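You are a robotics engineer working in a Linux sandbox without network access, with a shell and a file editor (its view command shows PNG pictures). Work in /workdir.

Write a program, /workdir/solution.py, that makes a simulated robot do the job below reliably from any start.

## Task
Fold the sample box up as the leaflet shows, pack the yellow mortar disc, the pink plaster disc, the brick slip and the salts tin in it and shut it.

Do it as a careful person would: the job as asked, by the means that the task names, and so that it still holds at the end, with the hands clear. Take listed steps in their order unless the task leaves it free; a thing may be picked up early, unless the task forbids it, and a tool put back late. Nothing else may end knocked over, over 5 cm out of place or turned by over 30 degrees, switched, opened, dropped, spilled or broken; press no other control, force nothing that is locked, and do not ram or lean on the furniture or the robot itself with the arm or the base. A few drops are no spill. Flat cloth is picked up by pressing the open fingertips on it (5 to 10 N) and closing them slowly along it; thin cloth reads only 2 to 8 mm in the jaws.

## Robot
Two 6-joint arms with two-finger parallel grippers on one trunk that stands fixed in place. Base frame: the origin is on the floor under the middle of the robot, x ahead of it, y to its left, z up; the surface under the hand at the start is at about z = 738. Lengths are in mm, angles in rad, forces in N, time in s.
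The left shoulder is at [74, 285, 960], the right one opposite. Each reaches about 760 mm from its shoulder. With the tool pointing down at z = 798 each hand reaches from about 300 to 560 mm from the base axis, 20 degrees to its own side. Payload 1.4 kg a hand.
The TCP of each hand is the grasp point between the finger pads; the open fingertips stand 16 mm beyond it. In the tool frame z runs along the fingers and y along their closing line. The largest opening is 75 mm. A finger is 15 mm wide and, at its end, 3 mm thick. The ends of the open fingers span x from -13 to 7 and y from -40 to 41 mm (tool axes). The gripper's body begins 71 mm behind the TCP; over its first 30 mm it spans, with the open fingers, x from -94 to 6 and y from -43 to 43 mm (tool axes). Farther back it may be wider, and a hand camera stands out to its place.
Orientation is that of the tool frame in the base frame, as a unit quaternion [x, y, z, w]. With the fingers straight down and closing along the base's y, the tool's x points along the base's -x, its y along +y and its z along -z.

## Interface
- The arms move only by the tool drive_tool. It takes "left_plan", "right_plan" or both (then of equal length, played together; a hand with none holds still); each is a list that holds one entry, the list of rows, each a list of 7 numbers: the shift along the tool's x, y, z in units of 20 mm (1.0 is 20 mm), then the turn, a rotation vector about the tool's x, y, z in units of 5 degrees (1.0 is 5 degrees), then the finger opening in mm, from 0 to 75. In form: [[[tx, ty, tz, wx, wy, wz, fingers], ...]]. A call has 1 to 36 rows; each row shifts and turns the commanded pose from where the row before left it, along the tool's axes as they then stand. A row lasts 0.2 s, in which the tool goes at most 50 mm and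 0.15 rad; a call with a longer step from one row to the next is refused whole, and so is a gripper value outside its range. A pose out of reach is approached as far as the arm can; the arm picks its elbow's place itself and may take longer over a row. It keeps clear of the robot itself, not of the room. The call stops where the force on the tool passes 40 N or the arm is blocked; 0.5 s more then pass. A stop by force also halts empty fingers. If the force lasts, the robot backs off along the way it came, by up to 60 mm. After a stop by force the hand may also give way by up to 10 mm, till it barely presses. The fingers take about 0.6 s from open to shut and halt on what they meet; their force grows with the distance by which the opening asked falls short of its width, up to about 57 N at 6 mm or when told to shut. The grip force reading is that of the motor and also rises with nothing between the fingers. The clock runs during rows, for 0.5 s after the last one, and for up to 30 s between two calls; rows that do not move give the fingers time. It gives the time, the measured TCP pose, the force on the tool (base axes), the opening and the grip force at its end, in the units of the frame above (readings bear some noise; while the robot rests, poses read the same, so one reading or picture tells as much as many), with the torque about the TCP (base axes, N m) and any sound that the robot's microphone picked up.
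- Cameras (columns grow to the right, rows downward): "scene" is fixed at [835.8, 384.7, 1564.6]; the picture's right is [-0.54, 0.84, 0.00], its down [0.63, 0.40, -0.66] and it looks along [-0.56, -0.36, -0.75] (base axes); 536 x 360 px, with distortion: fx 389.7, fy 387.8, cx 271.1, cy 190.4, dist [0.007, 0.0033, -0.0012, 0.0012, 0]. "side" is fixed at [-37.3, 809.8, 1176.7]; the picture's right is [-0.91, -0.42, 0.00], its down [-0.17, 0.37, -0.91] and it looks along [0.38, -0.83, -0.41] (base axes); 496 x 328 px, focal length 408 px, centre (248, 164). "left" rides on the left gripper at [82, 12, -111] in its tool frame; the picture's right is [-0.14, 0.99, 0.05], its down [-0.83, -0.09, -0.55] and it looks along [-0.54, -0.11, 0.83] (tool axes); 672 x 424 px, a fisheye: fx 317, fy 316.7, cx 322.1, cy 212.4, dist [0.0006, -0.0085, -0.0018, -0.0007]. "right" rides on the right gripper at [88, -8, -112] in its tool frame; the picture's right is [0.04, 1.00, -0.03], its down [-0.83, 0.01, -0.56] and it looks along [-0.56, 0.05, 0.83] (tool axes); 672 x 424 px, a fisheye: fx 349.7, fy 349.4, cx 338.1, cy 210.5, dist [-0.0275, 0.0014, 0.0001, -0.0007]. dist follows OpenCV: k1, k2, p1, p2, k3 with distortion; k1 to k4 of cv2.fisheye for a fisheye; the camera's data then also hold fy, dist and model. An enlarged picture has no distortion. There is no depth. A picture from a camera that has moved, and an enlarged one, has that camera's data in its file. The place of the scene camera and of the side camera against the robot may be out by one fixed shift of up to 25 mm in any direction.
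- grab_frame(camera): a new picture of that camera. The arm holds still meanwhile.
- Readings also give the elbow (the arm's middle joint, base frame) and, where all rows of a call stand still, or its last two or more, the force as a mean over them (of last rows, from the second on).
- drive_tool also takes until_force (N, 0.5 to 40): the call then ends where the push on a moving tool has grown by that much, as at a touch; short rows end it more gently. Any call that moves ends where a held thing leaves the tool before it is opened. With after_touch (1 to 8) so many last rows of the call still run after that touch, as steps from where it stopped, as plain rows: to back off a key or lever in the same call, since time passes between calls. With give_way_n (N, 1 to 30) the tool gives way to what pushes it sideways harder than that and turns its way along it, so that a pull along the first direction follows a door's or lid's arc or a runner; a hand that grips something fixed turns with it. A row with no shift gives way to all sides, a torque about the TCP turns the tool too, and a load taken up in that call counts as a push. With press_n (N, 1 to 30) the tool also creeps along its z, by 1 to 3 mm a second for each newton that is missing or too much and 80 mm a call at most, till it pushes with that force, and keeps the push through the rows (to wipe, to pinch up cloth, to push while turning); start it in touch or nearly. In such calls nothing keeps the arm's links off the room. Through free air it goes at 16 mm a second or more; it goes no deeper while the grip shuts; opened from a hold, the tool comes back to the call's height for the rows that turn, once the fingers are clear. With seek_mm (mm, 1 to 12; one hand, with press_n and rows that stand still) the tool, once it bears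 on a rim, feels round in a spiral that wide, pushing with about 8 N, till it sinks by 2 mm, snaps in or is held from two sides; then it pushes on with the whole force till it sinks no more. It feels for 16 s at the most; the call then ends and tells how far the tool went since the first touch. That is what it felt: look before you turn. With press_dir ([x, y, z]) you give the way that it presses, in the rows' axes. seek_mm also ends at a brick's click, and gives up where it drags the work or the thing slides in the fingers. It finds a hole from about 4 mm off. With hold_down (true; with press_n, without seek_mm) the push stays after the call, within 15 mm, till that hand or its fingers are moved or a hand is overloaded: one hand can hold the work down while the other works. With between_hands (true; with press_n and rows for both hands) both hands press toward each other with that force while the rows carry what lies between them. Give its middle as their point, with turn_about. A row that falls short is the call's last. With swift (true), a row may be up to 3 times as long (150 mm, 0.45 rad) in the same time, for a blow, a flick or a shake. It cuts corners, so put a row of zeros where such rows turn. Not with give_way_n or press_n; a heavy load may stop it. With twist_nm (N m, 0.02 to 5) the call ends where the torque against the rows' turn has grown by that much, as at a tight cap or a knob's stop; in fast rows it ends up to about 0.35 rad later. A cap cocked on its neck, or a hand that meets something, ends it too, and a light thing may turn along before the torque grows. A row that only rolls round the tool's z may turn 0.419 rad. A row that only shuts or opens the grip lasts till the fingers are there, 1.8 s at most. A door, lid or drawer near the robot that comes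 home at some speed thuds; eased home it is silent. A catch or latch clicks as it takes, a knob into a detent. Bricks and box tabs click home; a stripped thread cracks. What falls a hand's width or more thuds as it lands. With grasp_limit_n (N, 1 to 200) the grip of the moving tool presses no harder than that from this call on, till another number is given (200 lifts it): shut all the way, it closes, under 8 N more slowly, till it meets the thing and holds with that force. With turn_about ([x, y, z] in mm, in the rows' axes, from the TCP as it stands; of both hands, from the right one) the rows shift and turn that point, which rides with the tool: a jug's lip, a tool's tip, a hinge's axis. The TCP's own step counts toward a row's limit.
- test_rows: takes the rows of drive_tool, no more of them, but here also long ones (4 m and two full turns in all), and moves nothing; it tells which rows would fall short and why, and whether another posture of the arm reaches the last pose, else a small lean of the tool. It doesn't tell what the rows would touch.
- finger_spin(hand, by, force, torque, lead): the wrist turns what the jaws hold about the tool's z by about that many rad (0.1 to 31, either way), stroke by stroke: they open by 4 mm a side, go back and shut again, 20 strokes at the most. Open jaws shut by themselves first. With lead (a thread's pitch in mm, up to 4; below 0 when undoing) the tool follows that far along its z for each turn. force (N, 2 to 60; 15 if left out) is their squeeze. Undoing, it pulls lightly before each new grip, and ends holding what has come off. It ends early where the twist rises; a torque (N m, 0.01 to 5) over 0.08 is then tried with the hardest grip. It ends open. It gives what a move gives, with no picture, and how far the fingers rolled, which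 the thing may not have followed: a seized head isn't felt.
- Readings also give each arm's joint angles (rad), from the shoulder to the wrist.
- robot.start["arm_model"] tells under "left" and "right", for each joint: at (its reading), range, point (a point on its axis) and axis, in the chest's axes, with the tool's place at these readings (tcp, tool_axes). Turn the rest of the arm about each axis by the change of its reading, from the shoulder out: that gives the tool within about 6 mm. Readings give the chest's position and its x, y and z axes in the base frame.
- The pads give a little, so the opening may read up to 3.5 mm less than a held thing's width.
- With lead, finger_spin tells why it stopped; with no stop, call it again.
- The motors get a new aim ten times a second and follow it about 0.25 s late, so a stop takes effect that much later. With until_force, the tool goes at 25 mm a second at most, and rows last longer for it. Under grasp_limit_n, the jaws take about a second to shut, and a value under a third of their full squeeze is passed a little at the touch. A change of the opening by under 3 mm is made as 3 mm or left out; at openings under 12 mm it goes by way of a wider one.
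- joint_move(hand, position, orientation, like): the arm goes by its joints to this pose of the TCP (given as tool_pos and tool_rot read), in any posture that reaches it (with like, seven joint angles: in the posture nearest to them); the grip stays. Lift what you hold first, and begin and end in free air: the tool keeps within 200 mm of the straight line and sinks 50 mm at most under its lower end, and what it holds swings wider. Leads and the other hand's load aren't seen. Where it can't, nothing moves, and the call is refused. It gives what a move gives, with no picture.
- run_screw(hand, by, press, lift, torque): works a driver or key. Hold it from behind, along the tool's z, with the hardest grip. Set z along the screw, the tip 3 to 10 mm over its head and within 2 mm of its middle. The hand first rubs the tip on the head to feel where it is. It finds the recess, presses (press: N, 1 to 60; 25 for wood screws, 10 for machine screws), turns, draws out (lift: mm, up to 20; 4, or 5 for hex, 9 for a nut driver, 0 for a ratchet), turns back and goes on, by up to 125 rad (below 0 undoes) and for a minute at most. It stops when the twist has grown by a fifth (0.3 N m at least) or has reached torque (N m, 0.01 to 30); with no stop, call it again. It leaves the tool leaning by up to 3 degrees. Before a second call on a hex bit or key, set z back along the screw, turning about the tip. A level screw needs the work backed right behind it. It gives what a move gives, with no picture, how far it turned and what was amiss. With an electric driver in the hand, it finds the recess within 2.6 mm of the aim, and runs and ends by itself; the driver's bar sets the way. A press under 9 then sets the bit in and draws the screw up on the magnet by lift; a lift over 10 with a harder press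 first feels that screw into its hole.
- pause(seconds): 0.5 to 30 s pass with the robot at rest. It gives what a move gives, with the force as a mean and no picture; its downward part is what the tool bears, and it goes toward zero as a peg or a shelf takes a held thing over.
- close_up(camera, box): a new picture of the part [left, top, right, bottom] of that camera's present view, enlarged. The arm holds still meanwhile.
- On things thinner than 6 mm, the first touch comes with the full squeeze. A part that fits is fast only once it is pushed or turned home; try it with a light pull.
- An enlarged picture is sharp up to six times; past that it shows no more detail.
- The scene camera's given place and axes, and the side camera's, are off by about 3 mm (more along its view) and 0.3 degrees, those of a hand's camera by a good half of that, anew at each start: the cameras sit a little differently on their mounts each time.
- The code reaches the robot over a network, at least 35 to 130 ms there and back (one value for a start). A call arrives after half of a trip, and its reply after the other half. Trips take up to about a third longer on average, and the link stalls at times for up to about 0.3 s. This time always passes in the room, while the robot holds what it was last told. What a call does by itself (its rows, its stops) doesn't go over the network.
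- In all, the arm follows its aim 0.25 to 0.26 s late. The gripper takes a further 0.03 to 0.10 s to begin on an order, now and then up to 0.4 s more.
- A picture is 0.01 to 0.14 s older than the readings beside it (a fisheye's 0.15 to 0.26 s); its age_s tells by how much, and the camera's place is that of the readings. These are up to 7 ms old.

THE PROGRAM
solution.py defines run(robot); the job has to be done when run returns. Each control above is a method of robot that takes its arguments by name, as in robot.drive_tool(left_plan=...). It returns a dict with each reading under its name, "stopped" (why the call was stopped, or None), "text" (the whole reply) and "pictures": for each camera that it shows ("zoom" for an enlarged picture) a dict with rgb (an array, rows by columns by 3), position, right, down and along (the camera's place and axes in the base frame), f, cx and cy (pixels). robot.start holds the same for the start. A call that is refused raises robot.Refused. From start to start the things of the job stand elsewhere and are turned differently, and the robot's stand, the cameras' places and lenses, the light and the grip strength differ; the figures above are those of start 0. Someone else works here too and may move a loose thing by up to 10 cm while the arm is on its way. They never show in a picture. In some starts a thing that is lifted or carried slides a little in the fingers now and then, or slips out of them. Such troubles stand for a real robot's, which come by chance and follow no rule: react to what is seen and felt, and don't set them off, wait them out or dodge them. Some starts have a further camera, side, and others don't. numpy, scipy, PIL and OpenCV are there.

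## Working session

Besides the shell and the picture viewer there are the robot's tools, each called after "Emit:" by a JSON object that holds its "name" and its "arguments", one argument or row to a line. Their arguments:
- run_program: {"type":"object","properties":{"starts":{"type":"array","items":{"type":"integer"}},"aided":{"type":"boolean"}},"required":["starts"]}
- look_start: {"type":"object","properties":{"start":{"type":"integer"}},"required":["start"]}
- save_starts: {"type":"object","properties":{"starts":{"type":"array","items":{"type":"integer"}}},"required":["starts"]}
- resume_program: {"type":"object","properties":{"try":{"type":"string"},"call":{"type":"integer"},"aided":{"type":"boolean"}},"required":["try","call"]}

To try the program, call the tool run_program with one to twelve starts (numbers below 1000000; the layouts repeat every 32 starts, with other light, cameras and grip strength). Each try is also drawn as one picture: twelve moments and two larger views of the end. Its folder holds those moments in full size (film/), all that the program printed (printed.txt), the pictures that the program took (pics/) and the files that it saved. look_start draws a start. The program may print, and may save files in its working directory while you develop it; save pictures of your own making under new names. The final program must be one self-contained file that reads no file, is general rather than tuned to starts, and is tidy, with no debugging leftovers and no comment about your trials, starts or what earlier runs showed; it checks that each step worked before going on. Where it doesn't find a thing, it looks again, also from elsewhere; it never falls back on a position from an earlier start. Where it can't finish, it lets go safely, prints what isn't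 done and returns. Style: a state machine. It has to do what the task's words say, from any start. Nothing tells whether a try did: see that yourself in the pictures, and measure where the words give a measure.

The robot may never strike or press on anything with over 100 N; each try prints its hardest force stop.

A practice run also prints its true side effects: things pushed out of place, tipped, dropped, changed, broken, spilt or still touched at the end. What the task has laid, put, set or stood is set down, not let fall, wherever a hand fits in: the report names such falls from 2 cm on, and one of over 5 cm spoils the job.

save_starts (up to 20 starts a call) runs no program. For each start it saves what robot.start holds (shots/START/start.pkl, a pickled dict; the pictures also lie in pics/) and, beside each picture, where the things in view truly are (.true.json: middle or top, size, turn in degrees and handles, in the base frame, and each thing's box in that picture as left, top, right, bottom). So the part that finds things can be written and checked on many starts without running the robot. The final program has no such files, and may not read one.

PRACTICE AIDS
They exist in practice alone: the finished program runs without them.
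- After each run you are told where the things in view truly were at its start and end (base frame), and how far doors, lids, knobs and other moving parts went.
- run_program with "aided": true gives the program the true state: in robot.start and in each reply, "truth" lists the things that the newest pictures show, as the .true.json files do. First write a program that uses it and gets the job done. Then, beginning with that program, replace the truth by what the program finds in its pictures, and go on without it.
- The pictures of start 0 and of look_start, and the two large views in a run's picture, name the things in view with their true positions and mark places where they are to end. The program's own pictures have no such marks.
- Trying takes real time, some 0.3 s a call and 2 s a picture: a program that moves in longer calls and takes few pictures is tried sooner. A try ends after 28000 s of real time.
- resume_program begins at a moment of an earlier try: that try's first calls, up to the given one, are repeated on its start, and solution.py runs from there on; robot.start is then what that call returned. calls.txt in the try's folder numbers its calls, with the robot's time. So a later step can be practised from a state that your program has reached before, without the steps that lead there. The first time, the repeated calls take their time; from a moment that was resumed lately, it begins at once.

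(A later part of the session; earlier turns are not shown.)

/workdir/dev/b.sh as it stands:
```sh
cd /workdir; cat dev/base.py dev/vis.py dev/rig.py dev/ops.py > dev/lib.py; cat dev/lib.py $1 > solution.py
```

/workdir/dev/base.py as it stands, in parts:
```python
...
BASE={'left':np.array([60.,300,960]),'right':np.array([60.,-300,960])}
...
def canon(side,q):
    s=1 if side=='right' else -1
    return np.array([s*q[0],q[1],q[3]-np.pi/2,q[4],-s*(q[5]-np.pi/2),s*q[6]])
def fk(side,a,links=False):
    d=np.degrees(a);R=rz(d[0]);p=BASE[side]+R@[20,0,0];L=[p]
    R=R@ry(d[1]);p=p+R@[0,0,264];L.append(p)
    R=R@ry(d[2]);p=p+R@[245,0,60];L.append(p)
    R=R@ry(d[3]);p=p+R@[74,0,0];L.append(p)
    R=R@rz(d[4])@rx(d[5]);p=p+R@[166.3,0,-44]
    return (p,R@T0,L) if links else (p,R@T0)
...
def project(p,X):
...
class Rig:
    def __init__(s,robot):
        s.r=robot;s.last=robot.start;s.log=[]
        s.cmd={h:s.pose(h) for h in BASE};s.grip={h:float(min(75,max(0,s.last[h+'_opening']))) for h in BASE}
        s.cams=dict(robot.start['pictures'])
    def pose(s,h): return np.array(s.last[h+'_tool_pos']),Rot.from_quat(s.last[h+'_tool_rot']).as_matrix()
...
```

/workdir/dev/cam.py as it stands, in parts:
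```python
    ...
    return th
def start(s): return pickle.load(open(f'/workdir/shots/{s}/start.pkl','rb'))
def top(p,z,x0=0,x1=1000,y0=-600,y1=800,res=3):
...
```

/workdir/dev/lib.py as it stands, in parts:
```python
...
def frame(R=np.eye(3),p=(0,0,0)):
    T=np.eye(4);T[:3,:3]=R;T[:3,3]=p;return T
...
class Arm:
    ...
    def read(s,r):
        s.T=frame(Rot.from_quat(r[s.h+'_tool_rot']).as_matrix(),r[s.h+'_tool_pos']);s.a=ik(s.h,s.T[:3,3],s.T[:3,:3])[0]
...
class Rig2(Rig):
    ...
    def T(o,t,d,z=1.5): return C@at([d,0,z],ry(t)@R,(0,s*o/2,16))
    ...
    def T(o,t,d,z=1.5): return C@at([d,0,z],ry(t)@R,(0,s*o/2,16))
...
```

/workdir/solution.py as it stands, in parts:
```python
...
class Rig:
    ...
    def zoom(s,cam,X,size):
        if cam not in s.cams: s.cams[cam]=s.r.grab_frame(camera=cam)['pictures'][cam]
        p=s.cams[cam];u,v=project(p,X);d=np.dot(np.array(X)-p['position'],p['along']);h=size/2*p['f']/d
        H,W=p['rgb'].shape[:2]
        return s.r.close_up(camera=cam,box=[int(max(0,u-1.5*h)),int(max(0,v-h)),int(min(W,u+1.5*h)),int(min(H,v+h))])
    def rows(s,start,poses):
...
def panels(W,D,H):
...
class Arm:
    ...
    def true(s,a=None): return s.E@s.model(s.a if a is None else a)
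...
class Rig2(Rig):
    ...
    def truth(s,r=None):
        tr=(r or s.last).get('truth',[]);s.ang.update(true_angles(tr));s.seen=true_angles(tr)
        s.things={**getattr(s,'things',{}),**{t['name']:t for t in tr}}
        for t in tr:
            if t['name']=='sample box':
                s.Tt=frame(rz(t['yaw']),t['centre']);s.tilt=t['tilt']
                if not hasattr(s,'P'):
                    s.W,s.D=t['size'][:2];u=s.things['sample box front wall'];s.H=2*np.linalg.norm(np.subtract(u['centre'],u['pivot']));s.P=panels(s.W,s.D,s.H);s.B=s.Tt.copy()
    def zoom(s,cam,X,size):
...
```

```bash
cd /workdir; cat > dev/ortho.py <<'E'
import pickle,numpy as np,cv2,sys
exec(open('dev/base.py').read())
def ortho(p,z,s=3.2):
    x=np.arange(950,50,-s);y=np.arange(700,-550,-s);X,Y=np.meshgrid(x,y,indexing='ij')
    u=project(p,np.stack([X,Y,np.full_like(X,z)],-1)).astype(np.float32)
    im=cv2.remap(p['rgb'],u[...,0],u[...,1],cv2.INTER_LINEAR)
    for v in (200,400,600,800): cv2.line(im,(0,int((950-v)/s)),(999,int((950-v)/s)),(0,255,255),1)
    for v in (-300,0,300): cv2.line(im,(int((700-v)/s),0),(int((700-v)/s),999),(0,255,255),1)
    return im
for k in (0,1):
    I=[]
    for s in range(16*k,16*k+16):
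        st=pickle.load(open(f'shots/{s}/start.pkl','rb'));im=ortho(st['pictures']['scene'],740);cv2.putText(im,str(s),(5,20),0,.7,(255,255,0),2);I.append(im)
    cv2.imwrite(f'dev/o{k}.png',np.vstack([np.hstack(I[i:i+4]) for i in range(0,16,4)])[...,::-1])
E
python3 dev/ortho.py
```

```text
(no output)
```

View /workdir/dev/o0.png

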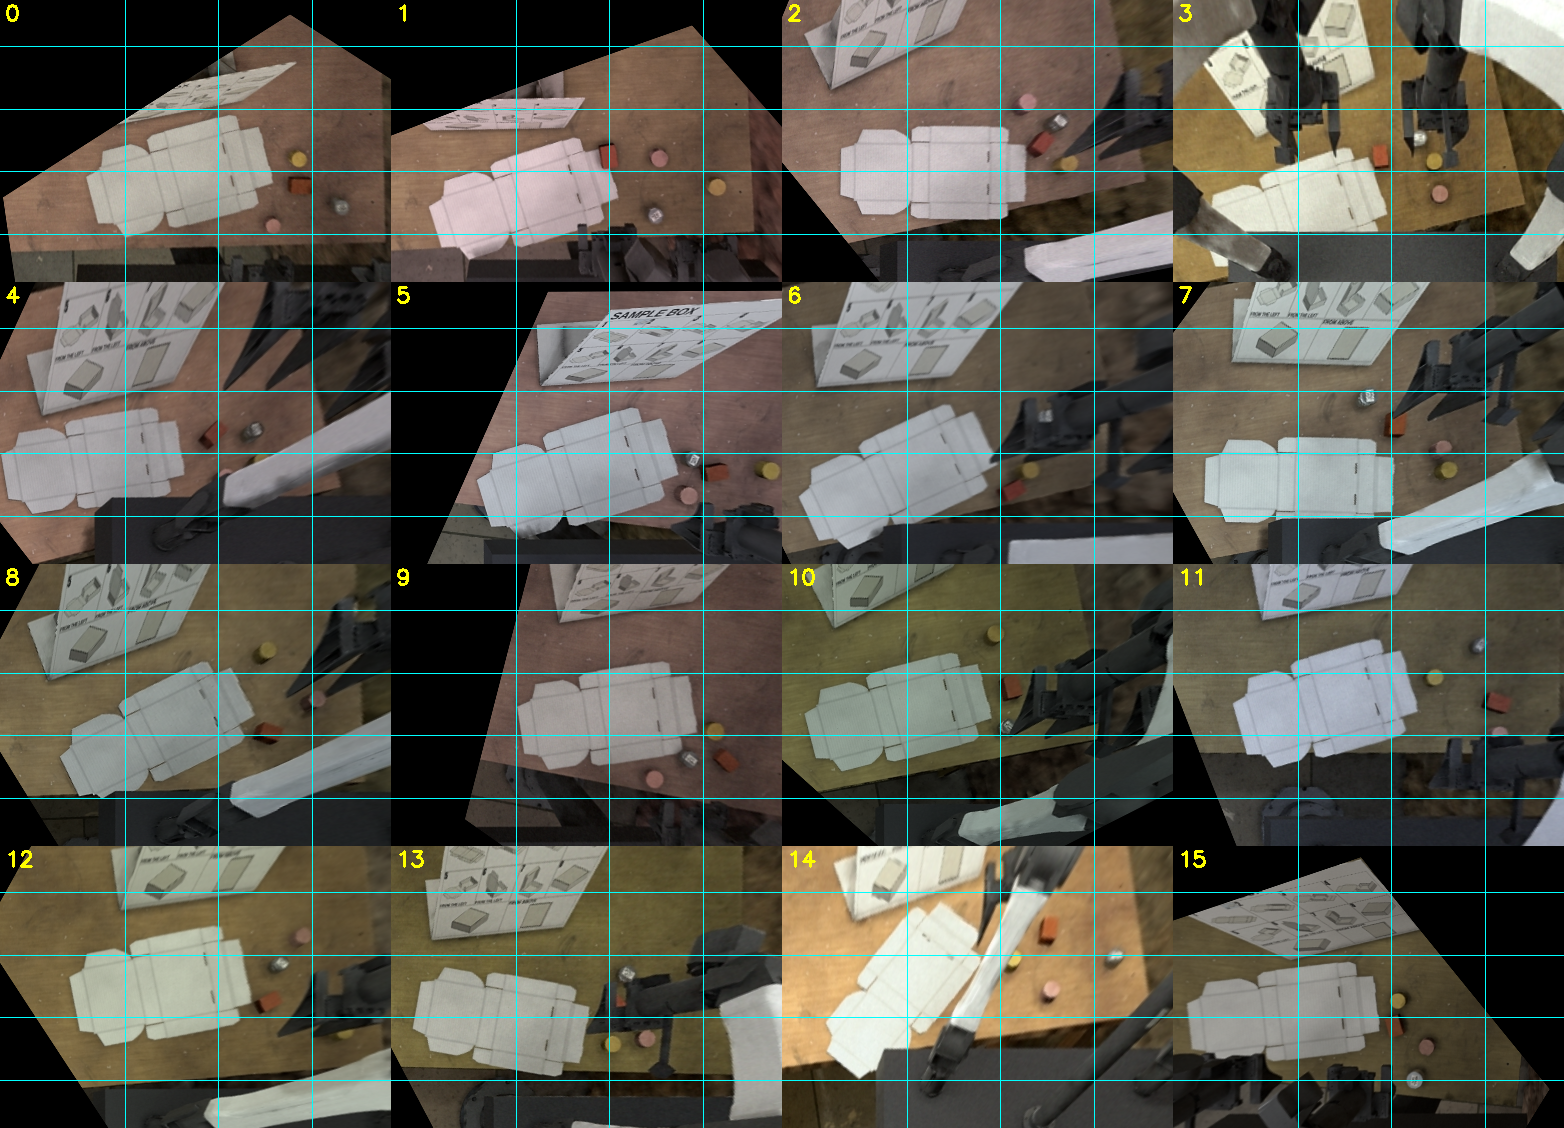

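View /workdir/dev/o1.png

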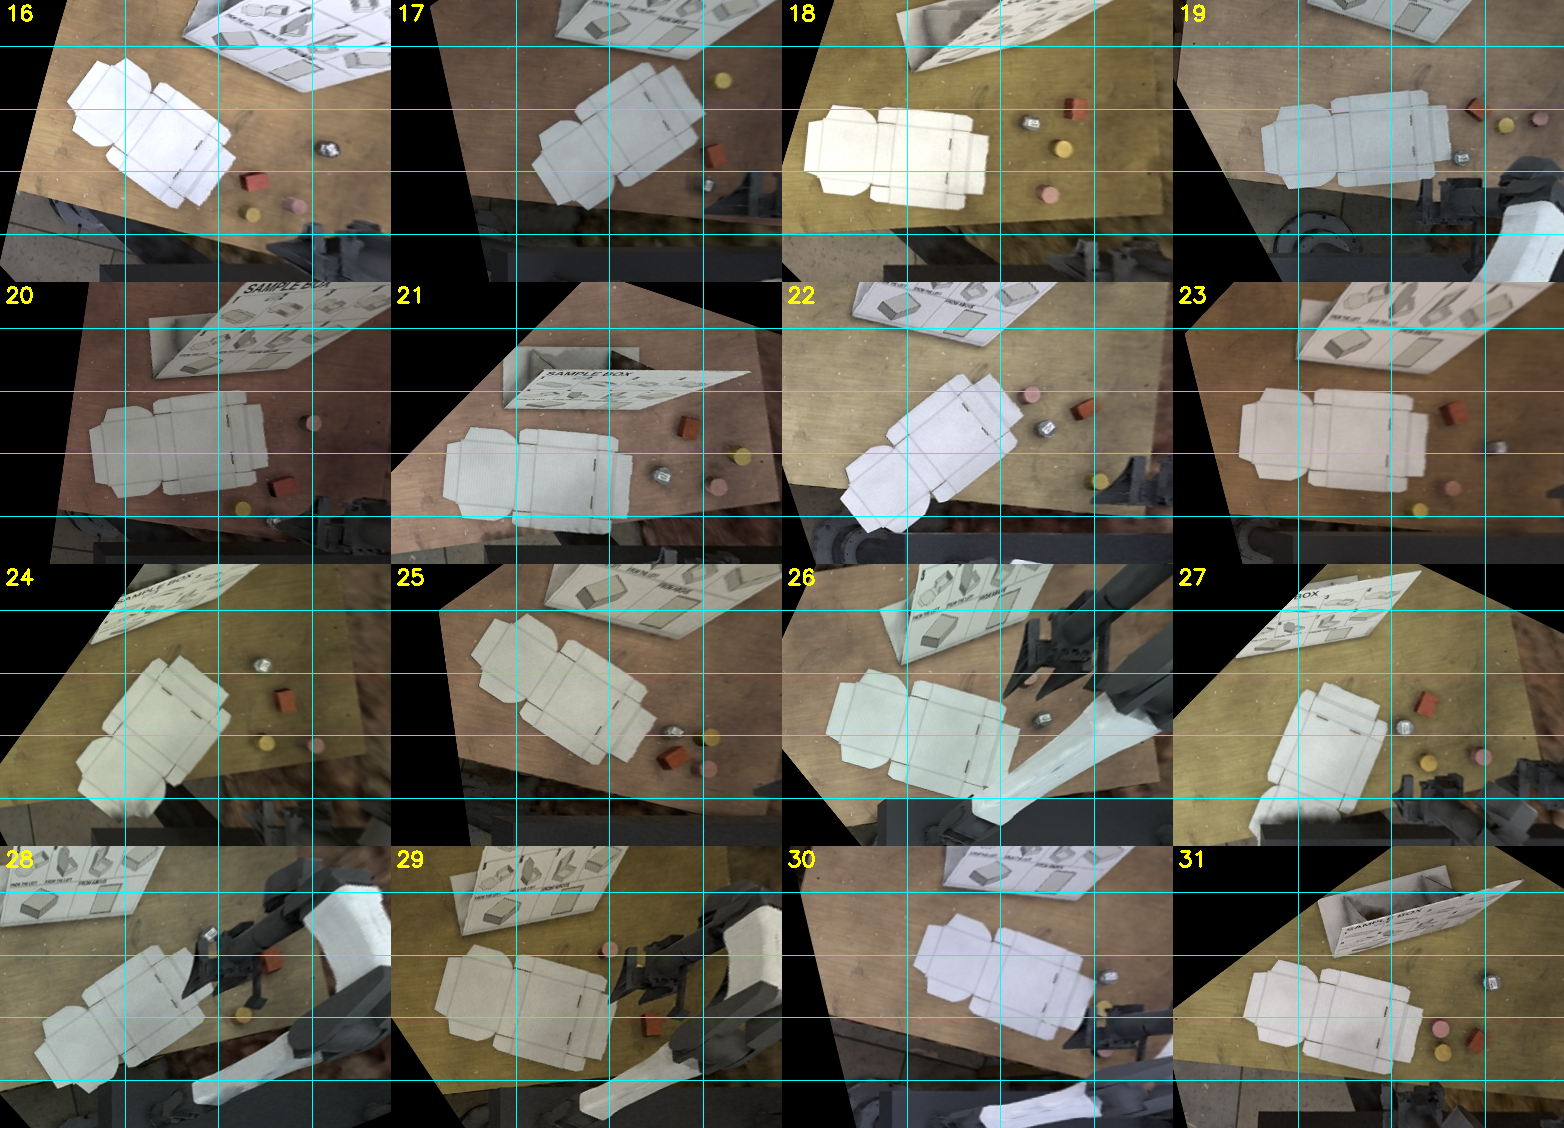

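```bash
cd /workdir; python3 - <<'E'
import pickle,numpy as np
exec(open('dev/base.py').read())
np.set_printoptions(precision=3)
for s in (0,3,10,17,25):
    st=pickle.load(open(f'shots/{s}/start.pkl','rb'))
    if s==0: print({k:v for k,v in st.items() if k not in('pictures','text','arm_model')});print({k:(v if k!='rgb' else v.shape) for k,v in st['pictures']['left'].items()})
    o=[]
    for h in BASE:
        p,R=fk(h,canon(h,st[h+'_joint angles']));c=st['pictures'][h]
        o+=[np.round(st[h+'_tool_pos']),(p-st[h+'_tool_pos']).round(1),(R.T@(np.array(c['position'])-p)).round(),(R.T@c['along']).round(2),round(c['f']),c['rgb'].shape[:2]]
    print(s,*o)
M=[]
for s in range(32):
    st=pickle.load(open(f'shots/{s}/start.pkl','rb'))
    for h in BASE:
        p,R=fk(h,canon(h,st[h+'_joint angles']));c=st['pictures'][h];M.append([*(R.T@(np.array(c['position'])-p)),*(R.T@c['along']),c['f'],*c['rgb'].shape[:2],c.get('model')=='fisheye',*p])
M=np.array(M);print(M.min(0),M.max(0),sep='\n')
E
```

```text
{'stopped': None, 'clock': 0.0, 'left_tool_pos': [274.1, 25.5, 951.1], 'left_tool_rot': [0.003, 1.0, -0.002, 0.01], 'left_wrist_force': [-0.1, 1.3, 0.8], 'left_torque': [0.01, 0.0, 0.02], 'left_opening': 74.9, 'left_grip_force': 0.1, 'left_joint angles': [0.822, 0.393, 0.0, 1.464, 1.269, 1.583, 0.817], 'left_elbow': [143.0, 211.0, 1204.1], 'right_tool_pos': [275.6, -282.1, 949.0], 'right_tool_rot': [0.0, 1.0, 0.005, 0.003], 'right_wrist_force': [-0.6, -0.3, 0.0], 'right_torque': [0.01, -0.03, -0.01], 'right_opening': 74.9, 'right_grip_force': 0.1, 'right_joint angles': [0.063, -0.042, 0.0, 1.99, 1.187, 1.56, 0.063], 'right_elbow': [69.0, -299.1, 1224.0], 'chest position': [0.1, -0.1, 960.2], 'chest axes': [[1.0, 0.0, 0.0], [0.0, 1.0, 0.0], [0.0, 0.0, 1.0]]}
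{'position': array([ 191.7,   38.8, 1060.7]), 'right': array([ 0.143,  0.989, -0.045]), 'down': array([ 0.817, -0.092,  0.569]), 'along': array([ 0.559, -0.118, -0.821]), 'f': 317.0, 'cx': 322.1, 'cy': 212.4, 'fy': 316.7, 'dist': array([ 0.001, -0.009, -0.002, -0.001]), 'model': 'fisheye', 'age_s': 0.201, 'rgb': (424, 672, 3)}
0 [274.  26. 951.] [-0.1  0.1  0. ] [  80.   12. -111.] [-0.54 -0.11  0.83] 317 (424, 672) [ 276. -282.  949.] [ 0.1  0.3 -0.2] [  89.   -8. -111.] [-0.56  0.05  0.83] 350 (424, 672)
3 [295. 156. 988.] [ 0.2 -0.2 -0.1] [  80.    4. -109.] [-0.55 -0.11  0.82] 307 (424, 672) [323. -82. 946.] [-0.1 -0.2 -0.2] [  84.   -1. -110.] [-0.54  0.11  0.83] 322 (424, 672)
10 [ 283.  178. 1017.] [ 0.1  0.1 -0.4] [  82.    2. -113.] [-0.62 -0.12  0.77] 334 (424, 672) [264. -70. 986.] [ 0.1  0.3 -0.3] [  82.  -13. -112.] [-0.57  0.04  0.82] 345 (424, 672)
17 [273. -14. 960.] [ 0.2  0.3 -0.1] [  82.    9. -111.] [-0.62 -0.11  0.78] 343 (424, 672) [ 268. -318.  978.] [-0.  -0.1 -0.3] [  85.   -6. -107.] [-0.63  0.    0.78] 325 (424, 672)
25 [264.  78. 998.] [-0.3 -0.2 -0. ] [  79.    5. -108.] [-0.55  0.01  0.84] 316 (424, 672) [ 330. -216.  956.] [-0.2  0.3  0.2] [  84.  -11. -107.] [-0.64  0.08  0.76] 321 (424, 672)
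[ 7.409e+01 -1.340e+01 -1.127e+02 -6.741e-01 -1.245e-01  7.372e-01
  3.020e+02  4.240e+02  6.720e+02  1.000e+00  2.090e+02 -5.178e+02
  9.399e+02]
[ 8.889e+01  1.349e+01 -1.054e+02 -5.431e-01  1.257e-01  8.368e-01
  3.658e+02  4.240e+02  6.720e+02  1.000e+00  3.671e+02  2.789e+02
  1.021e+03]
```

```bash
mkdir -p /workdir/src; cd /workdir; cat > src/a_geometry.py <<'E'
"""Fold the sample box, pack the four samples in it and shut it.

Lengths are in mm, angles in degrees, forces in N; poses are 4x4 matrices.
The box frame lies in the middle of the box's floor, y towards the lid, z up.
"""
from collections import namedtuple

import cv2
import numpy as np
from scipy.ndimage import map_coordinates
from scipy.optimize import least_squares
from scipy.sparse.csgraph import dijkstra
from scipy.spatial.transform import Rotation

HANDS = ("left", "right")
OTHER = {"left": "right", "right": "left"}
TIP = (0.0, 0.0, 16.0)
inv = np.linalg.inv
norm = np.linalg.norm


class Trouble(Exception):
    """A step did not go as planned."""


# --------------------------------------------------------------------------
# Geometry
# --------------------------------------------------------------------------

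def _turn(deg, i, j):
    a = np.radians(deg)
    T = np.zeros(np.shape(a) + (4, 4)) + np.eye(4)
    T[..., i, i] = T[..., j, j] = np.cos(a)
    T[..., j, i] = np.sin(a)
    T[..., i, j] = -np.sin(a)
    return T


def rx(deg):
    return _turn(deg, 1, 2)


def ry(deg):
    return _turn(deg, 2, 0)


def rz(deg):
    return _turn(deg, 0, 1)


def tr(x=0.0, y=0.0, z=0.0):
    T = np.eye(4)
    T[:3, 3] = x, y, z
    return T


def rigid(v):
    """The pose with shift v[:3] and rotation vector v[3:]."""
    T = tr(*v[:3])
    T[:3, :3] = Rotation.from_rotvec(np.radians(v[3:])).as_matrix()
    return T


def turn_of(T):
    return np.degrees(Rotation.from_matrix(T[..., :3, :3]).as_rotvec())


def yaw_of(T):
    return np.degrees(np.arctan2(T[1, 0], T[0, 0]))


def wrap(deg, period=360.0):
    return (deg + period / 2) % period - period / 2


def apply(T, X):
    return (T[..., :3, :3] @ np.asarray(X, float)[..., None])[..., 0] + T[..., :3, 3]


def tool(azimuth, tilt=0.0, roll=0.0):
    """Fingers down, rolled about their axis, then tilted towards the azimuth."""
    return rz(azimuth) @ ry(-tilt) @ rz(roll) @ ry(180.0)


def at(place, turn, point=TIP):
    """The tool pose, turned as given, that puts a point of the tool at a place."""
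    T = turn.copy()
    T[..., :3, 3] = np.asarray(place, float) - turn[..., :3, :3] @ np.asarray(point, float)
    return T


def between(A, B, shares, point=TIP):
    """Poses on the way from A to B, along which the point goes straight."""
    t = np.asarray(shares, float)[:, None]
    T = np.tile(np.eye(4), (len(t), 1, 1))
    T[:, :3, :3] = A[:3, :3] @ Rotation.from_rotvec(t * np.radians(turn_of(inv(A) @ B))).as_matrix()
    return at((1 - t) * apply(A, point) + t * apply(B, point), T, point)


def block_distance(X, low, high):
    """Distance of points from an axis-parallel block, below zero inside it."""
    d = np.maximum(low - X, X - high)
    return norm(np.maximum(d, 0), axis=-1) + np.minimum(d.max(-1), 0)


# --------------------------------------------------------------------------
# The arms' build
# --------------------------------------------------------------------------

ROOT = {"left": (60.0, 300.0, 960.0), "right": (60.0, -300.0, 960.0)}
LOW = np.array([-147.8, -88.0, -88.0, -88.0, -88.0, -118.0])
HIGH = np.array([147.8, 118.0, 85.0, 88.0, 88.0, 118.0])
AXES = (2, 1, 1, 1, 2, 0)
MASSES = ((1, (0, 0, 190), 1.3), (2, (150, 0, 50), 1.0), (3, (60, 0, 30), 0.45),
          (4, (30, 0, 0), 0.4), (6, (-44, 0, -90), 0.6), (6, (70, 0, -115), 0.12))
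TRUNK = ((np.array([-80, -440, 820]), np.array([160, 440, 880])),
         (np.array([-60, -50, 0]), np.array([50, 50, 1800])))


def motor_angles(hand, reading):
    """The six joints that move, from the seven that are read."""
    s = 1 if hand == "right" else -1
    q = np.degrees(reading)
    return np.array([s * q[0], q[1], q[3] - 90, q[4], s * (90 - q[5]), s * q[6]])


def chain(hand, q):
    """The frames of the six links and of the tool."""
    q = np.moveaxis(q, -1, 0)
    F = [tr(*ROOT[hand]) @ rz(q[0])]
    for step in (tr(20) @ ry(q[1]), tr(0, 0, 264) @ ry(q[2]), tr(245, 0, 60) @ ry(q[3]),
                 tr(74) @ rz(q[4]), rx(q[5]), tr(166.3, 0, -44) @ ry(90.0)):
        F.append(F[-1] @ step)
    return F


def solve(hand, T):
    """Joint angles for tool poses, and how many degrees they keep from the limits."""
    w = apply(T, (-44, 0, -166.3)) - ROOT[hand]
    a1 = np.arctan2(w[..., 1], w[..., 0])
    M = rz(-np.degrees(a1)) @ T @ ry(-90.0)
    a5 = np.arcsin(np.clip(M[..., 1, 0], -1, 1))
    a6 = np.arctan2(-M[..., 1, 2], M[..., 1, 1])
    pitch = (np.arctan2(-M[..., 2, 0], M[..., 0, 0]) + 2) % (2 * np.pi) - 2
    r = np.hypot(w[..., 0], w[..., 1]) - 20 - 74 * np.cos(pitch)
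    z = w[..., 2] + 74 * np.sin(pitch)
    upper, fore, d = 264.0, np.hypot(245, 60), np.hypot(r, z)
    bend = np.arccos(np.clip((d * d - upper ** 2 - fore ** 2) / (2 * upper * fore), -1, 1))
    a2 = np.arctan2(r, z) - np.arctan2(fore * np.sin(bend), upper + fore * np.cos(bend))
    a3 = bend - np.arctan2(245, 60)
    q = np.degrees(np.stack([a1, a2, a3, pitch - a2 - a3, a5, a6], -1))
    return q, np.minimum(spare(q), 0.4 * (upper + fore - d))


def spare(q):
    return np.minimum(q - LOW, HIGH - q).min(-1)


def levers(F, X):
    """Joint torques (N m) for each newton along x, y and z at the point X."""
    return np.stack([np.cross(F[j][..., :3, k], X - F[j][..., :3, 3]) for j, k in enumerate(AXES)], -2) / 1000


def weight_torques(F):
    """The torques with which the joints hold the arm up."""
    return sum(9.81 * mass * levers(F, apply(F[link], middle))[..., 2] * (np.arange(6) <= link)
               for link, middle, mass in MASSES)


FINGER = np.array([(x, r - 1, z, r) for z, r, xs in (
    (12, 4, (3, -5)), (0, 4, (3, -6, -16)), (-14, 6, (1, -12, -26)), (-29, 8, (-1, -19, -37)),
    (-45, 10, (-3, -27, -52)), (-64, 13, (-6, -31, -56, -81))) for x in xs], float)
PALM = np.array([(x, y, -86, 18) for x in (-77, -44, -11) for y in (-28, 0, 28)]
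                + [(-44, 0, z, 32) for z in (-112, -140, -166)]
                + [(x, 0, -122, 11) for x in (0, 20, 40, 60)] + [(92, 0, -122, 28)], float)
LIMBS = ((3, (74, 0, 45), 34), (3, (37, 0, 20), 36), (3, (0, 0, 0), 42), (2, (200, 0, 60), 36),
         (2, (150, 0, 60), 36), (2, (100, 0, 58), 38), (2, (50, 0, 45), 42), (2, (0, 0, 0), 48),
         (1, (0, 0, 200), 44), (1, (0, 0, 135), 44))
FINGER_BALLS = 2 * len(FINGER)


def hand_balls(opening):
    """Balls (x, y, z, radius) that fill a hand, in its tool frame; the fingers come first."""
    finger = FINGER + np.multiply.outer(opening, (0, 0.5, 0, 0))[..., None, :]
    palm = np.broadcast_to(PALM, finger.shape[:-2] + PALM.shape)
    return np.concatenate([finger, finger * (1, -1, 1, 1), palm], -2)


def arm_balls(hand, q, opening):
    """Middles and radii of the balls that fill an arm, in the base frame."""
    F = chain(hand, q)
    balls = hand_balls(opening)
    middles = [apply(F[6][..., None, :, :], balls[..., :3])]
    middles += [apply(F[link], middle)[..., None, :] for link, middle, _ in LIMBS]
    return np.concatenate(middles, -2), np.r_[hand_balls(0.0)[:, 3], [r for _, _, r in LIMBS]]


def ball_gap(one, other):
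    """The narrowest gap between two sets of balls."""
    (X, r), (Y, s) = one, other
    square = (X * X).sum(-1)[..., :, None] + (Y * Y).sum(-1)[..., None, :] - 2 * X @ np.swapaxes(Y, -1, -2)
    return (np.sqrt(np.maximum(square, 0)) - r[:, None] - s).min((-1, -2))


E
python3 - <<'E'
exec(open('/workdir/dev/base.py').read());ofk=fk;oik=ik
exec(open('/workdir/src/a_geometry.py').read())
q=np.array([20,40,-10,50,20,30.])
print(chain('left',q)[6],ofk('left',np.radians(q)),solve('left',chain('left',q)[6]),weight_torques(chain('left',q)))
print(oik('left',*ofk('left',np.radians(q))))
E
```

```text
Traceback (most recent call last):
  File "<stdin>", line 4, in <module>
  File "<string>", line 19, in fk
ValueError: matmul: Input operand 1 has a mismatch in its core dimension 0, with gufunc signature (n?,k),(k,m?)->(n?,m?) (size 3 is different from 4)
```

```bash
cd /workdir; cat > src/b_box.py <<'E'
# --------------------------------------------------------------------------
# The box
# --------------------------------------------------------------------------

Panel = namedtuple("Panel", "parent crease outline cut")
HALF = 1.5


class Box:
    """The card's panels, their fold angles and the place of the whole."""

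    def __init__(self, size, pose):
        self.pose = pose
        self.resize(size)
        self.angles = dict.fromkeys(self.panels, 0.0)

    def resize(self, size):
        """Lay out the flat blank. A crease frame has y along the crease and x towards the parent."""
        self.size = np.array(size, float)
        W, D, H = size
        a, b = W / 2, D / 2
        f, w = b + H, H - 7.3
        L, roll, end = f + D - 11, f + 7, f + H + 4.6
        self.a, self.b, self.H, self.f, self.L, self.w, self.end = a, b, H, f, L, w, end
        tab, half = 0.6 * (a - 8), 0.09 * W
        self.panels = {}

        def add(name, parent, crease, outline, cut):
            self.panels[name] = Panel(parent, crease, np.array(outline, float), list(cut))

        def both(points):
            return points + [(-x, y) for x, y in points[::-1]]

        add("floor", None, np.eye(4), both([(a, -b), (a, b)]), [])
        add("front", "floor", tr(0, -b) @ rz(90), both([(a, -b), (a + 1, -f)]), [0, 2])
        add("top", "front", tr(0, -f) @ rz(90), both([(a - 3, -f), (a - 3.5, -roll)]), [0, 2])
        add("inner", "top", tr(0, -roll) @ rz(90),
            both([(a - 3.5, -roll), (a - 6.5, -end), (tab + half + 1, -end), (tab + half - 1, -end - 3),
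                  (tab - half + 1, -end - 3), (tab - half - 1, -end)]), range(11))
        add("back", "floor", tr(0, b) @ rz(-90), both([(a, b), (a, f)]), [0, 2])
        add("lid", "back", tr(0, f) @ rz(-90), both([(a - 4, f), (a - 4, L)]), [])
        add("flap", "lid", tr(0, L) @ rz(-90), both([(a - 9, L), (a - 21, L + w + 1)]), range(3))
        for side, s in (("L", -1), ("R", 1)):
            flip, inward, c = np.array([s, 1]), rz(90 + 90 * s), b - 3.5
            add("side" + side, "floor", tr(s * a) @ inward, flip * [(a, -c), (a + H, -c), (a + H, c), (a, c)], [1])
            for ear, d, far in (("front ear", -1, c + 0.27 * W + 8), ("back ear", 1, b + min(H + 2.5, 54.5))):
                add(ear + side, "side" + side, tr(s * a, d * c) @ rz(-90 * d), np.array([s, d]) * [
                    (a + 3, c), (a + 3, far), (a + H - 11.5, far), (a + H - 1.5, far - 20), (a + H - 1.5, c)], range(4))
            add("wing" + side, "lid", tr(s * (a - 5)) @ inward, flip * (np.array([
                (0, 5), (0.2 * w, 6.5), (0.43 * w, 13), (0.6 * w, 23), (0.8 * w, 37), (w, 54),
                (w, L - f - 23), (0, L - f - 5.5)]) + (a - 5, f)), range(7))

    def frames(self, changed=None):
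        """For each panel, the pose that takes its points from the flat blank to their place in the box frame."""
        angles = {**self.angles, **(changed or {})}
        T = {None: np.eye(4)}
        for name, p in self.panels.items():
            T[name] = T[p.parent] @ p.crease @ ry(angles[name]) @ inv(p.crease)
        del T[None]
        return T

    def distance(self, X, changed=None, skip=()):
        """Distance from the card of points given in the box frame."""
        d = np.inf
        for name, T in self.frames(changed).items():
            if name not in skip:
                outline = self.panels[name].outline
                d = np.minimum(d, block_distance((X - T[:3, 3]) @ T[:3, :3],
                                                 np.r_[outline.min(0), -HALF], np.r_[outline.max(0), HALF]))
        return d


E
cat > src/d_motion.py <<'E'
# --------------------------------------------------------------------------
# Motion
# --------------------------------------------------------------------------

Way = namedtuple("Way", "pose opening force", defaults=(None, (0, 0, 0)))
Track = namedtuple("Track", "joints opening torque")
FRICTION = np.array([0.24, 0.66, 0.48, 0.5, 0.5, 0.42])
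SERVO_GIVE = np.degrees(1 / np.array([80, 80, 80, 10, 10, 10]))


class Arm:
    """One arm: what it was told, what its motors read and where it truly is."""

    def __init__(self, hand, reply):
        self.hand = hand
        self.read(reply)
        self.opening = float(np.clip(self.gap, 0, 75))
        self.forget()

    def read(self, reply):
        T = chain(self.hand, motor_angles(self.hand, reply[self.hand + "_joint angles"]))[6]
        T[:3, 3] = reply[self.hand + "_tool_pos"]
        self.motors = solve(self.hand, T)[0]
        self.gap = reply[self.hand + "_opening"]
        self.squeeze = reply[self.hand + "_grip_force"]

    def forget(self):
        """Take the present posture as the one commanded."""
        self.command = self.motors
        self.aim = self.motors
        self.lead, self.torque, self.trim = np.zeros((3, 6))

    def commands(self, track):
        """Motor commands that lead each joint by its friction and yield the torques."""
        leads, lead = [], self.lead
        for step in np.diff(track.joints, axis=0, prepend=[self.aim]):
            lead = np.clip(lead + step / 0.12, -1, 1)
            leads.append(lead)
        return track.joints + FRICTION * leads + SERVO_GIVE * track.torque + self.trim, leads

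    def balls(self):
        return arm_balls(self.hand, self.aim, self.opening)


class Rig:
    """Both arms and the calls that move them."""

    def __init__(self, robot):
        self.robot = robot
        self.arms = {hand: Arm(hand, robot.start) for hand in HANDS}
        self.heard = ""

    def call(self, name, **arguments):
        try:
            reply = getattr(self.robot, name)(**arguments)
        except self.robot.Refused as refusal:
            raise Trouble(f"{name} was refused: {refusal}")
        if "left_tool_pos" in reply:
            for arm in self.arms.values():
                arm.read(reply)
        self.heard += str(reply.get("heard", ""))
        return reply

    def play(self, tracks, **options):
        """Drive the arms through tracks of equal length."""
        told, leads, poses = {}, {}, {}
        parts = 1
        for hand, track in tracks.items():
            told[hand], leads[hand] = self.arms[hand].commands(track)
            if spare(told[hand]).min() < 0.2:
                raise Trouble(f"the {hand} arm would pass a joint limit")
            poses[hand] = chain(hand, np.vstack([self.arms[hand].command, told[hand]]))[6]
            steps = inv(poses[hand][:-1]) @ poses[hand][1:]
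            parts = np.maximum(parts, np.ceil(np.maximum(norm(steps[:, :3, 3], axis=1) / 46,
                                                         norm(turn_of(steps), axis=1) / 8.2))).astype(int)
        index = np.repeat(np.arange(len(parts)), parts)
        rows = {}
        for hand, P in poses.items():
            P = np.vstack([P[:1]] + [between(A, B, np.arange(1, n + 1) / n, (0, 0, 0)) for A, B, n in zip(P, P[1:], parts)])
            steps = inv(P[:-1]) @ P[1:]
            rows[hand] = np.c_[steps[:, :3, 3] / 20, turn_of(steps) / 5, tracks[hand].opening[index]]
        for first in range(0, len(index), 36):
            reply = self.call("drive_tool", **{hand + "_plan": [r[first:first + 36].tolist()] for hand, r in rows.items()},
                              **options)
            k = index[first:first + 36][-1]
            for hand, track in tracks.items():
                arm = self.arms[hand]
                arm.command, arm.lead = told[hand][k], leads[hand][k]
                arm.aim, arm.opening, arm.torque = (part[k] for part in track)
            fault = reply["stopped"] or next((f"{key}: {reply[key]}" for key in reply if "out of reach" in key), None)
            if fault:
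                for arm in self.arms.values():
                    arm.forget()
                raise Trouble(fault)


E
cat > dev/x_data.py <<'E'
import pickle
def run(robot):
    g=Rig(robot);rng=np.random.default_rng(1);th={t['name']:t for t in robot.start['truth']};t=th['sample box'];u=th['sample box front wall']
    box=Box((*t['size'][:2],2*norm(np.subtract(u['centre'],u['pivot']))),tr(*t['centre'])@rz(t['yaw']));z0=t['centre'][2]
    pts=apply(box.pose,np.vstack([np.c_[p.outline,np.zeros(len(p.outline))] for p in box.panels.values()]))
    def clear(h,Q):
        X,r=arm_balls(h,Q,75.);s=1 if h=='left' else -1
        d=np.minimum(X[...,2]-z0-25,s*X[...,1]-s*ymid-8);d=np.minimum(d,610-X[...,0])
        for lo,hi in TRUNK: d=np.minimum(d,block_distance(X,lo,hi)-15)
        return (d-r).min(-1)
    ymid=-30;D=[]
    def snap(tag,hands=HANDS):
        g.call('pause',seconds=0.5)
        for h in hands:
            A=g.arms[h];p=g.call('grab_frame',camera=h)['pictures'][h];D.append(dict(h=h,tag=tag,pic=p,q=A.motors,cmd=A.command,lead=A.lead,o=A.gap,tq=A.torque))
    def go(G,o,tq=None):
        n=int(max(1,max(np.abs(G[h]-g.arms[h].aim).max() for h in G)/4)) if tq is None else 5
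        g.play({h:Track(np.linspace(g.arms[h].aim,G[h],n+1)[1:],np.full(n,o),np.linspace(g.arms[h].torque,np.zeros(6) if tq is None else tq[h],n+1)[1:]) for h in G})
    try:
        go({h:solve(h,at((300,s*250,930),tool(0)))[0] for h,s in zip(HANDS,(1,-1))},75);snap('home')
        for i in range(26):
            G={}
            for h,s in zip(HANDS,(1,-1)):
                for k in range(9999):
                    T=at((rng.uniform(230,580),s*rng.uniform(0,380),z0+rng.uniform(40,130)),tool(-s*rng.uniform(-40,110),rng.uniform(0,50),rng.uniform(-120,120)))
                    q,m=solve(h,T)
                    if m<5: continue
                    v=pts-apply(T,(84,0,-110));v=v/norm(v,axis=1)[:,None]@T[:3,:3]
                    if ((v@[-.57,0,.82]>.68)&(v[:,0]>-.8)).sum()<22: continue
                    if clear(h,np.linspace(g.arms[h].aim,q,30)[1:]).min()>0: break
                G[h]=q
            go(G,0 if i%4 else 75);snap('free')
            if i in (3,4):
                c=robot.start['pictures']['scene']
                for h in HANDS:
                    X=apply(chain(h,G[h])[6],(-20,0,-100))-c['position'];u,v=c['cx']+c['f']*(X@c['right'])/(X@c['along']),c['cy']+c['f']*(X@c['down'])/(X@c['along']);Hh,W=c['rgb'].shape[:2]
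                    D.append(dict(h=h,tag='scene',pic=g.call('close_up',camera='scene',box=[int(max(0,u-90)),int(max(0,v-70)),int(min(W,u+90)),int(min(Hh,v+70))])['pictures']['zoom'],q=g.arms[h].motors,o=g.arms[h].gap))
        go({h:solve(h,at((300,s*250,930),tool(0)))[0] for h,s in zip(HANDS,(1,-1))},0)
        for az,tl,ro in ((10,14,0),(70,40,0),(20,35,70),(-10,0,0)):
            P=lambda z:{h:solve(h,at(apply(box.pose,(0,y,z)),tool(-s*az,tl,s*ro)))[0] for h,s,y in zip(HANDS,(1,-1),(130,-130))}
            go(P(90),0);go(P(30),0);snap('free');go(P(0),0)
            for F in (12,26):
                G=P(0);go(G,0,{h:levers(chain(h,G[h]),apply(chain(h,G[h])[6],TIP))@[0,0,-F] for h in G});snap('press')
            go(G,0,{h:np.zeros(6) for h in G});go(P(90),0)
    except Trouble as e: print(e)
    pickle.dump(dict(D=D,size=box.size,pose=box.pose),open('data.pkl','wb'));print(len(D))
E
cat > dev/fake.py <<'E'
import sys,pickle,json,glob,runpy,numpy as np
M=runpy.run_path('/workdir/solution.py')
class Fake:
    class Refused(Exception): pass
    def __init__(s,n):
        s.start=pickle.load(open(f'/workdir/shots/{n}/start.pkl','rb'));s.start['truth']=[t for f in glob.glob(f'/workdir/shots/{n}/**/*.true.json',recursive=True) for t in json.load(open(f))];s.st=dict(s.start)
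        s.cmd={h:M['chain'](h,M['motor_angles'](h,s.st[h+'_joint angles']))[6] for h in M['HANDS']}
    def drive_tool(s,**kw):
        for h in s.cmd:
            for r in kw.get(h+'_plan',[[]])[0]:
                assert np.linalg.norm(r[:3])*20<=50 and np.linalg.norm(r[3:6])*5<=8.59 and 0<=r[6]<=75,r
                s.cmd[h]=s.cmd[h]@M['rigid'](np.array(r[:6])*[20,20,20,5,5,5]);s.st[h+'_opening']=r[6]
            q=M['solve'](h,s.cmd[h])[0];k=1 if h=='right' else -1
            s.st[h+'_tool_pos']=list(s.cmd[h][:3,3]);s.st[h+'_joint angles']=np.radians([k*q[0],q[1],0,q[2]+90,q[3],90-k*q[4],k*q[5]])
        return dict(s.st)
    def pause(s,**kw): return dict(s.st)
    grab_frame=pause
    def close_up(s,**kw): return dict(pictures=dict(zoom=None))
import os;os.chdir('/tmp');M['run'](Fake(sys.argv[1]))
E
cat src/a_*.py src/b_*.py src/d_*.py dev/x_data.py > solution.py; time python3 dev/fake.py 20
```

```text
Traceback (most recent call last):
  File "/workdir/dev/fake.py", line 19, in <module>
    import os;os.chdir('/tmp');M['run'](Fake(sys.argv[1]))
                               ~~~~~~~~^^^^^^^^^^^^^^^^^^^
  File "/workdir/solution.py", line 375, in run
    g=Rig(robot);rng=np.random.default_rng(1);th={t['name']:t for t in robot.start['truth']};t=th['sample box'];u=th['sample box front wall']
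                                                  ~^^^^^^^^
TypeError: string indices must be integers, not 'str'

real	0m0.687s
user	0m0.692s
sys	0m0.061s
```

```bash
cd /workdir; sed -i "s/for t in json.load(open(f))\]/for t in json.load(open(f))['things']]/" dev/fake.py; time python3 dev/fake.py 20;  python3 dev/fake.py 23; python3 dev/fake.py 19
```

```text
82
82
the right arm would pass a joint limit
76
real	0m0.795s
user	0m0.914s
sys	0m0.056s
```

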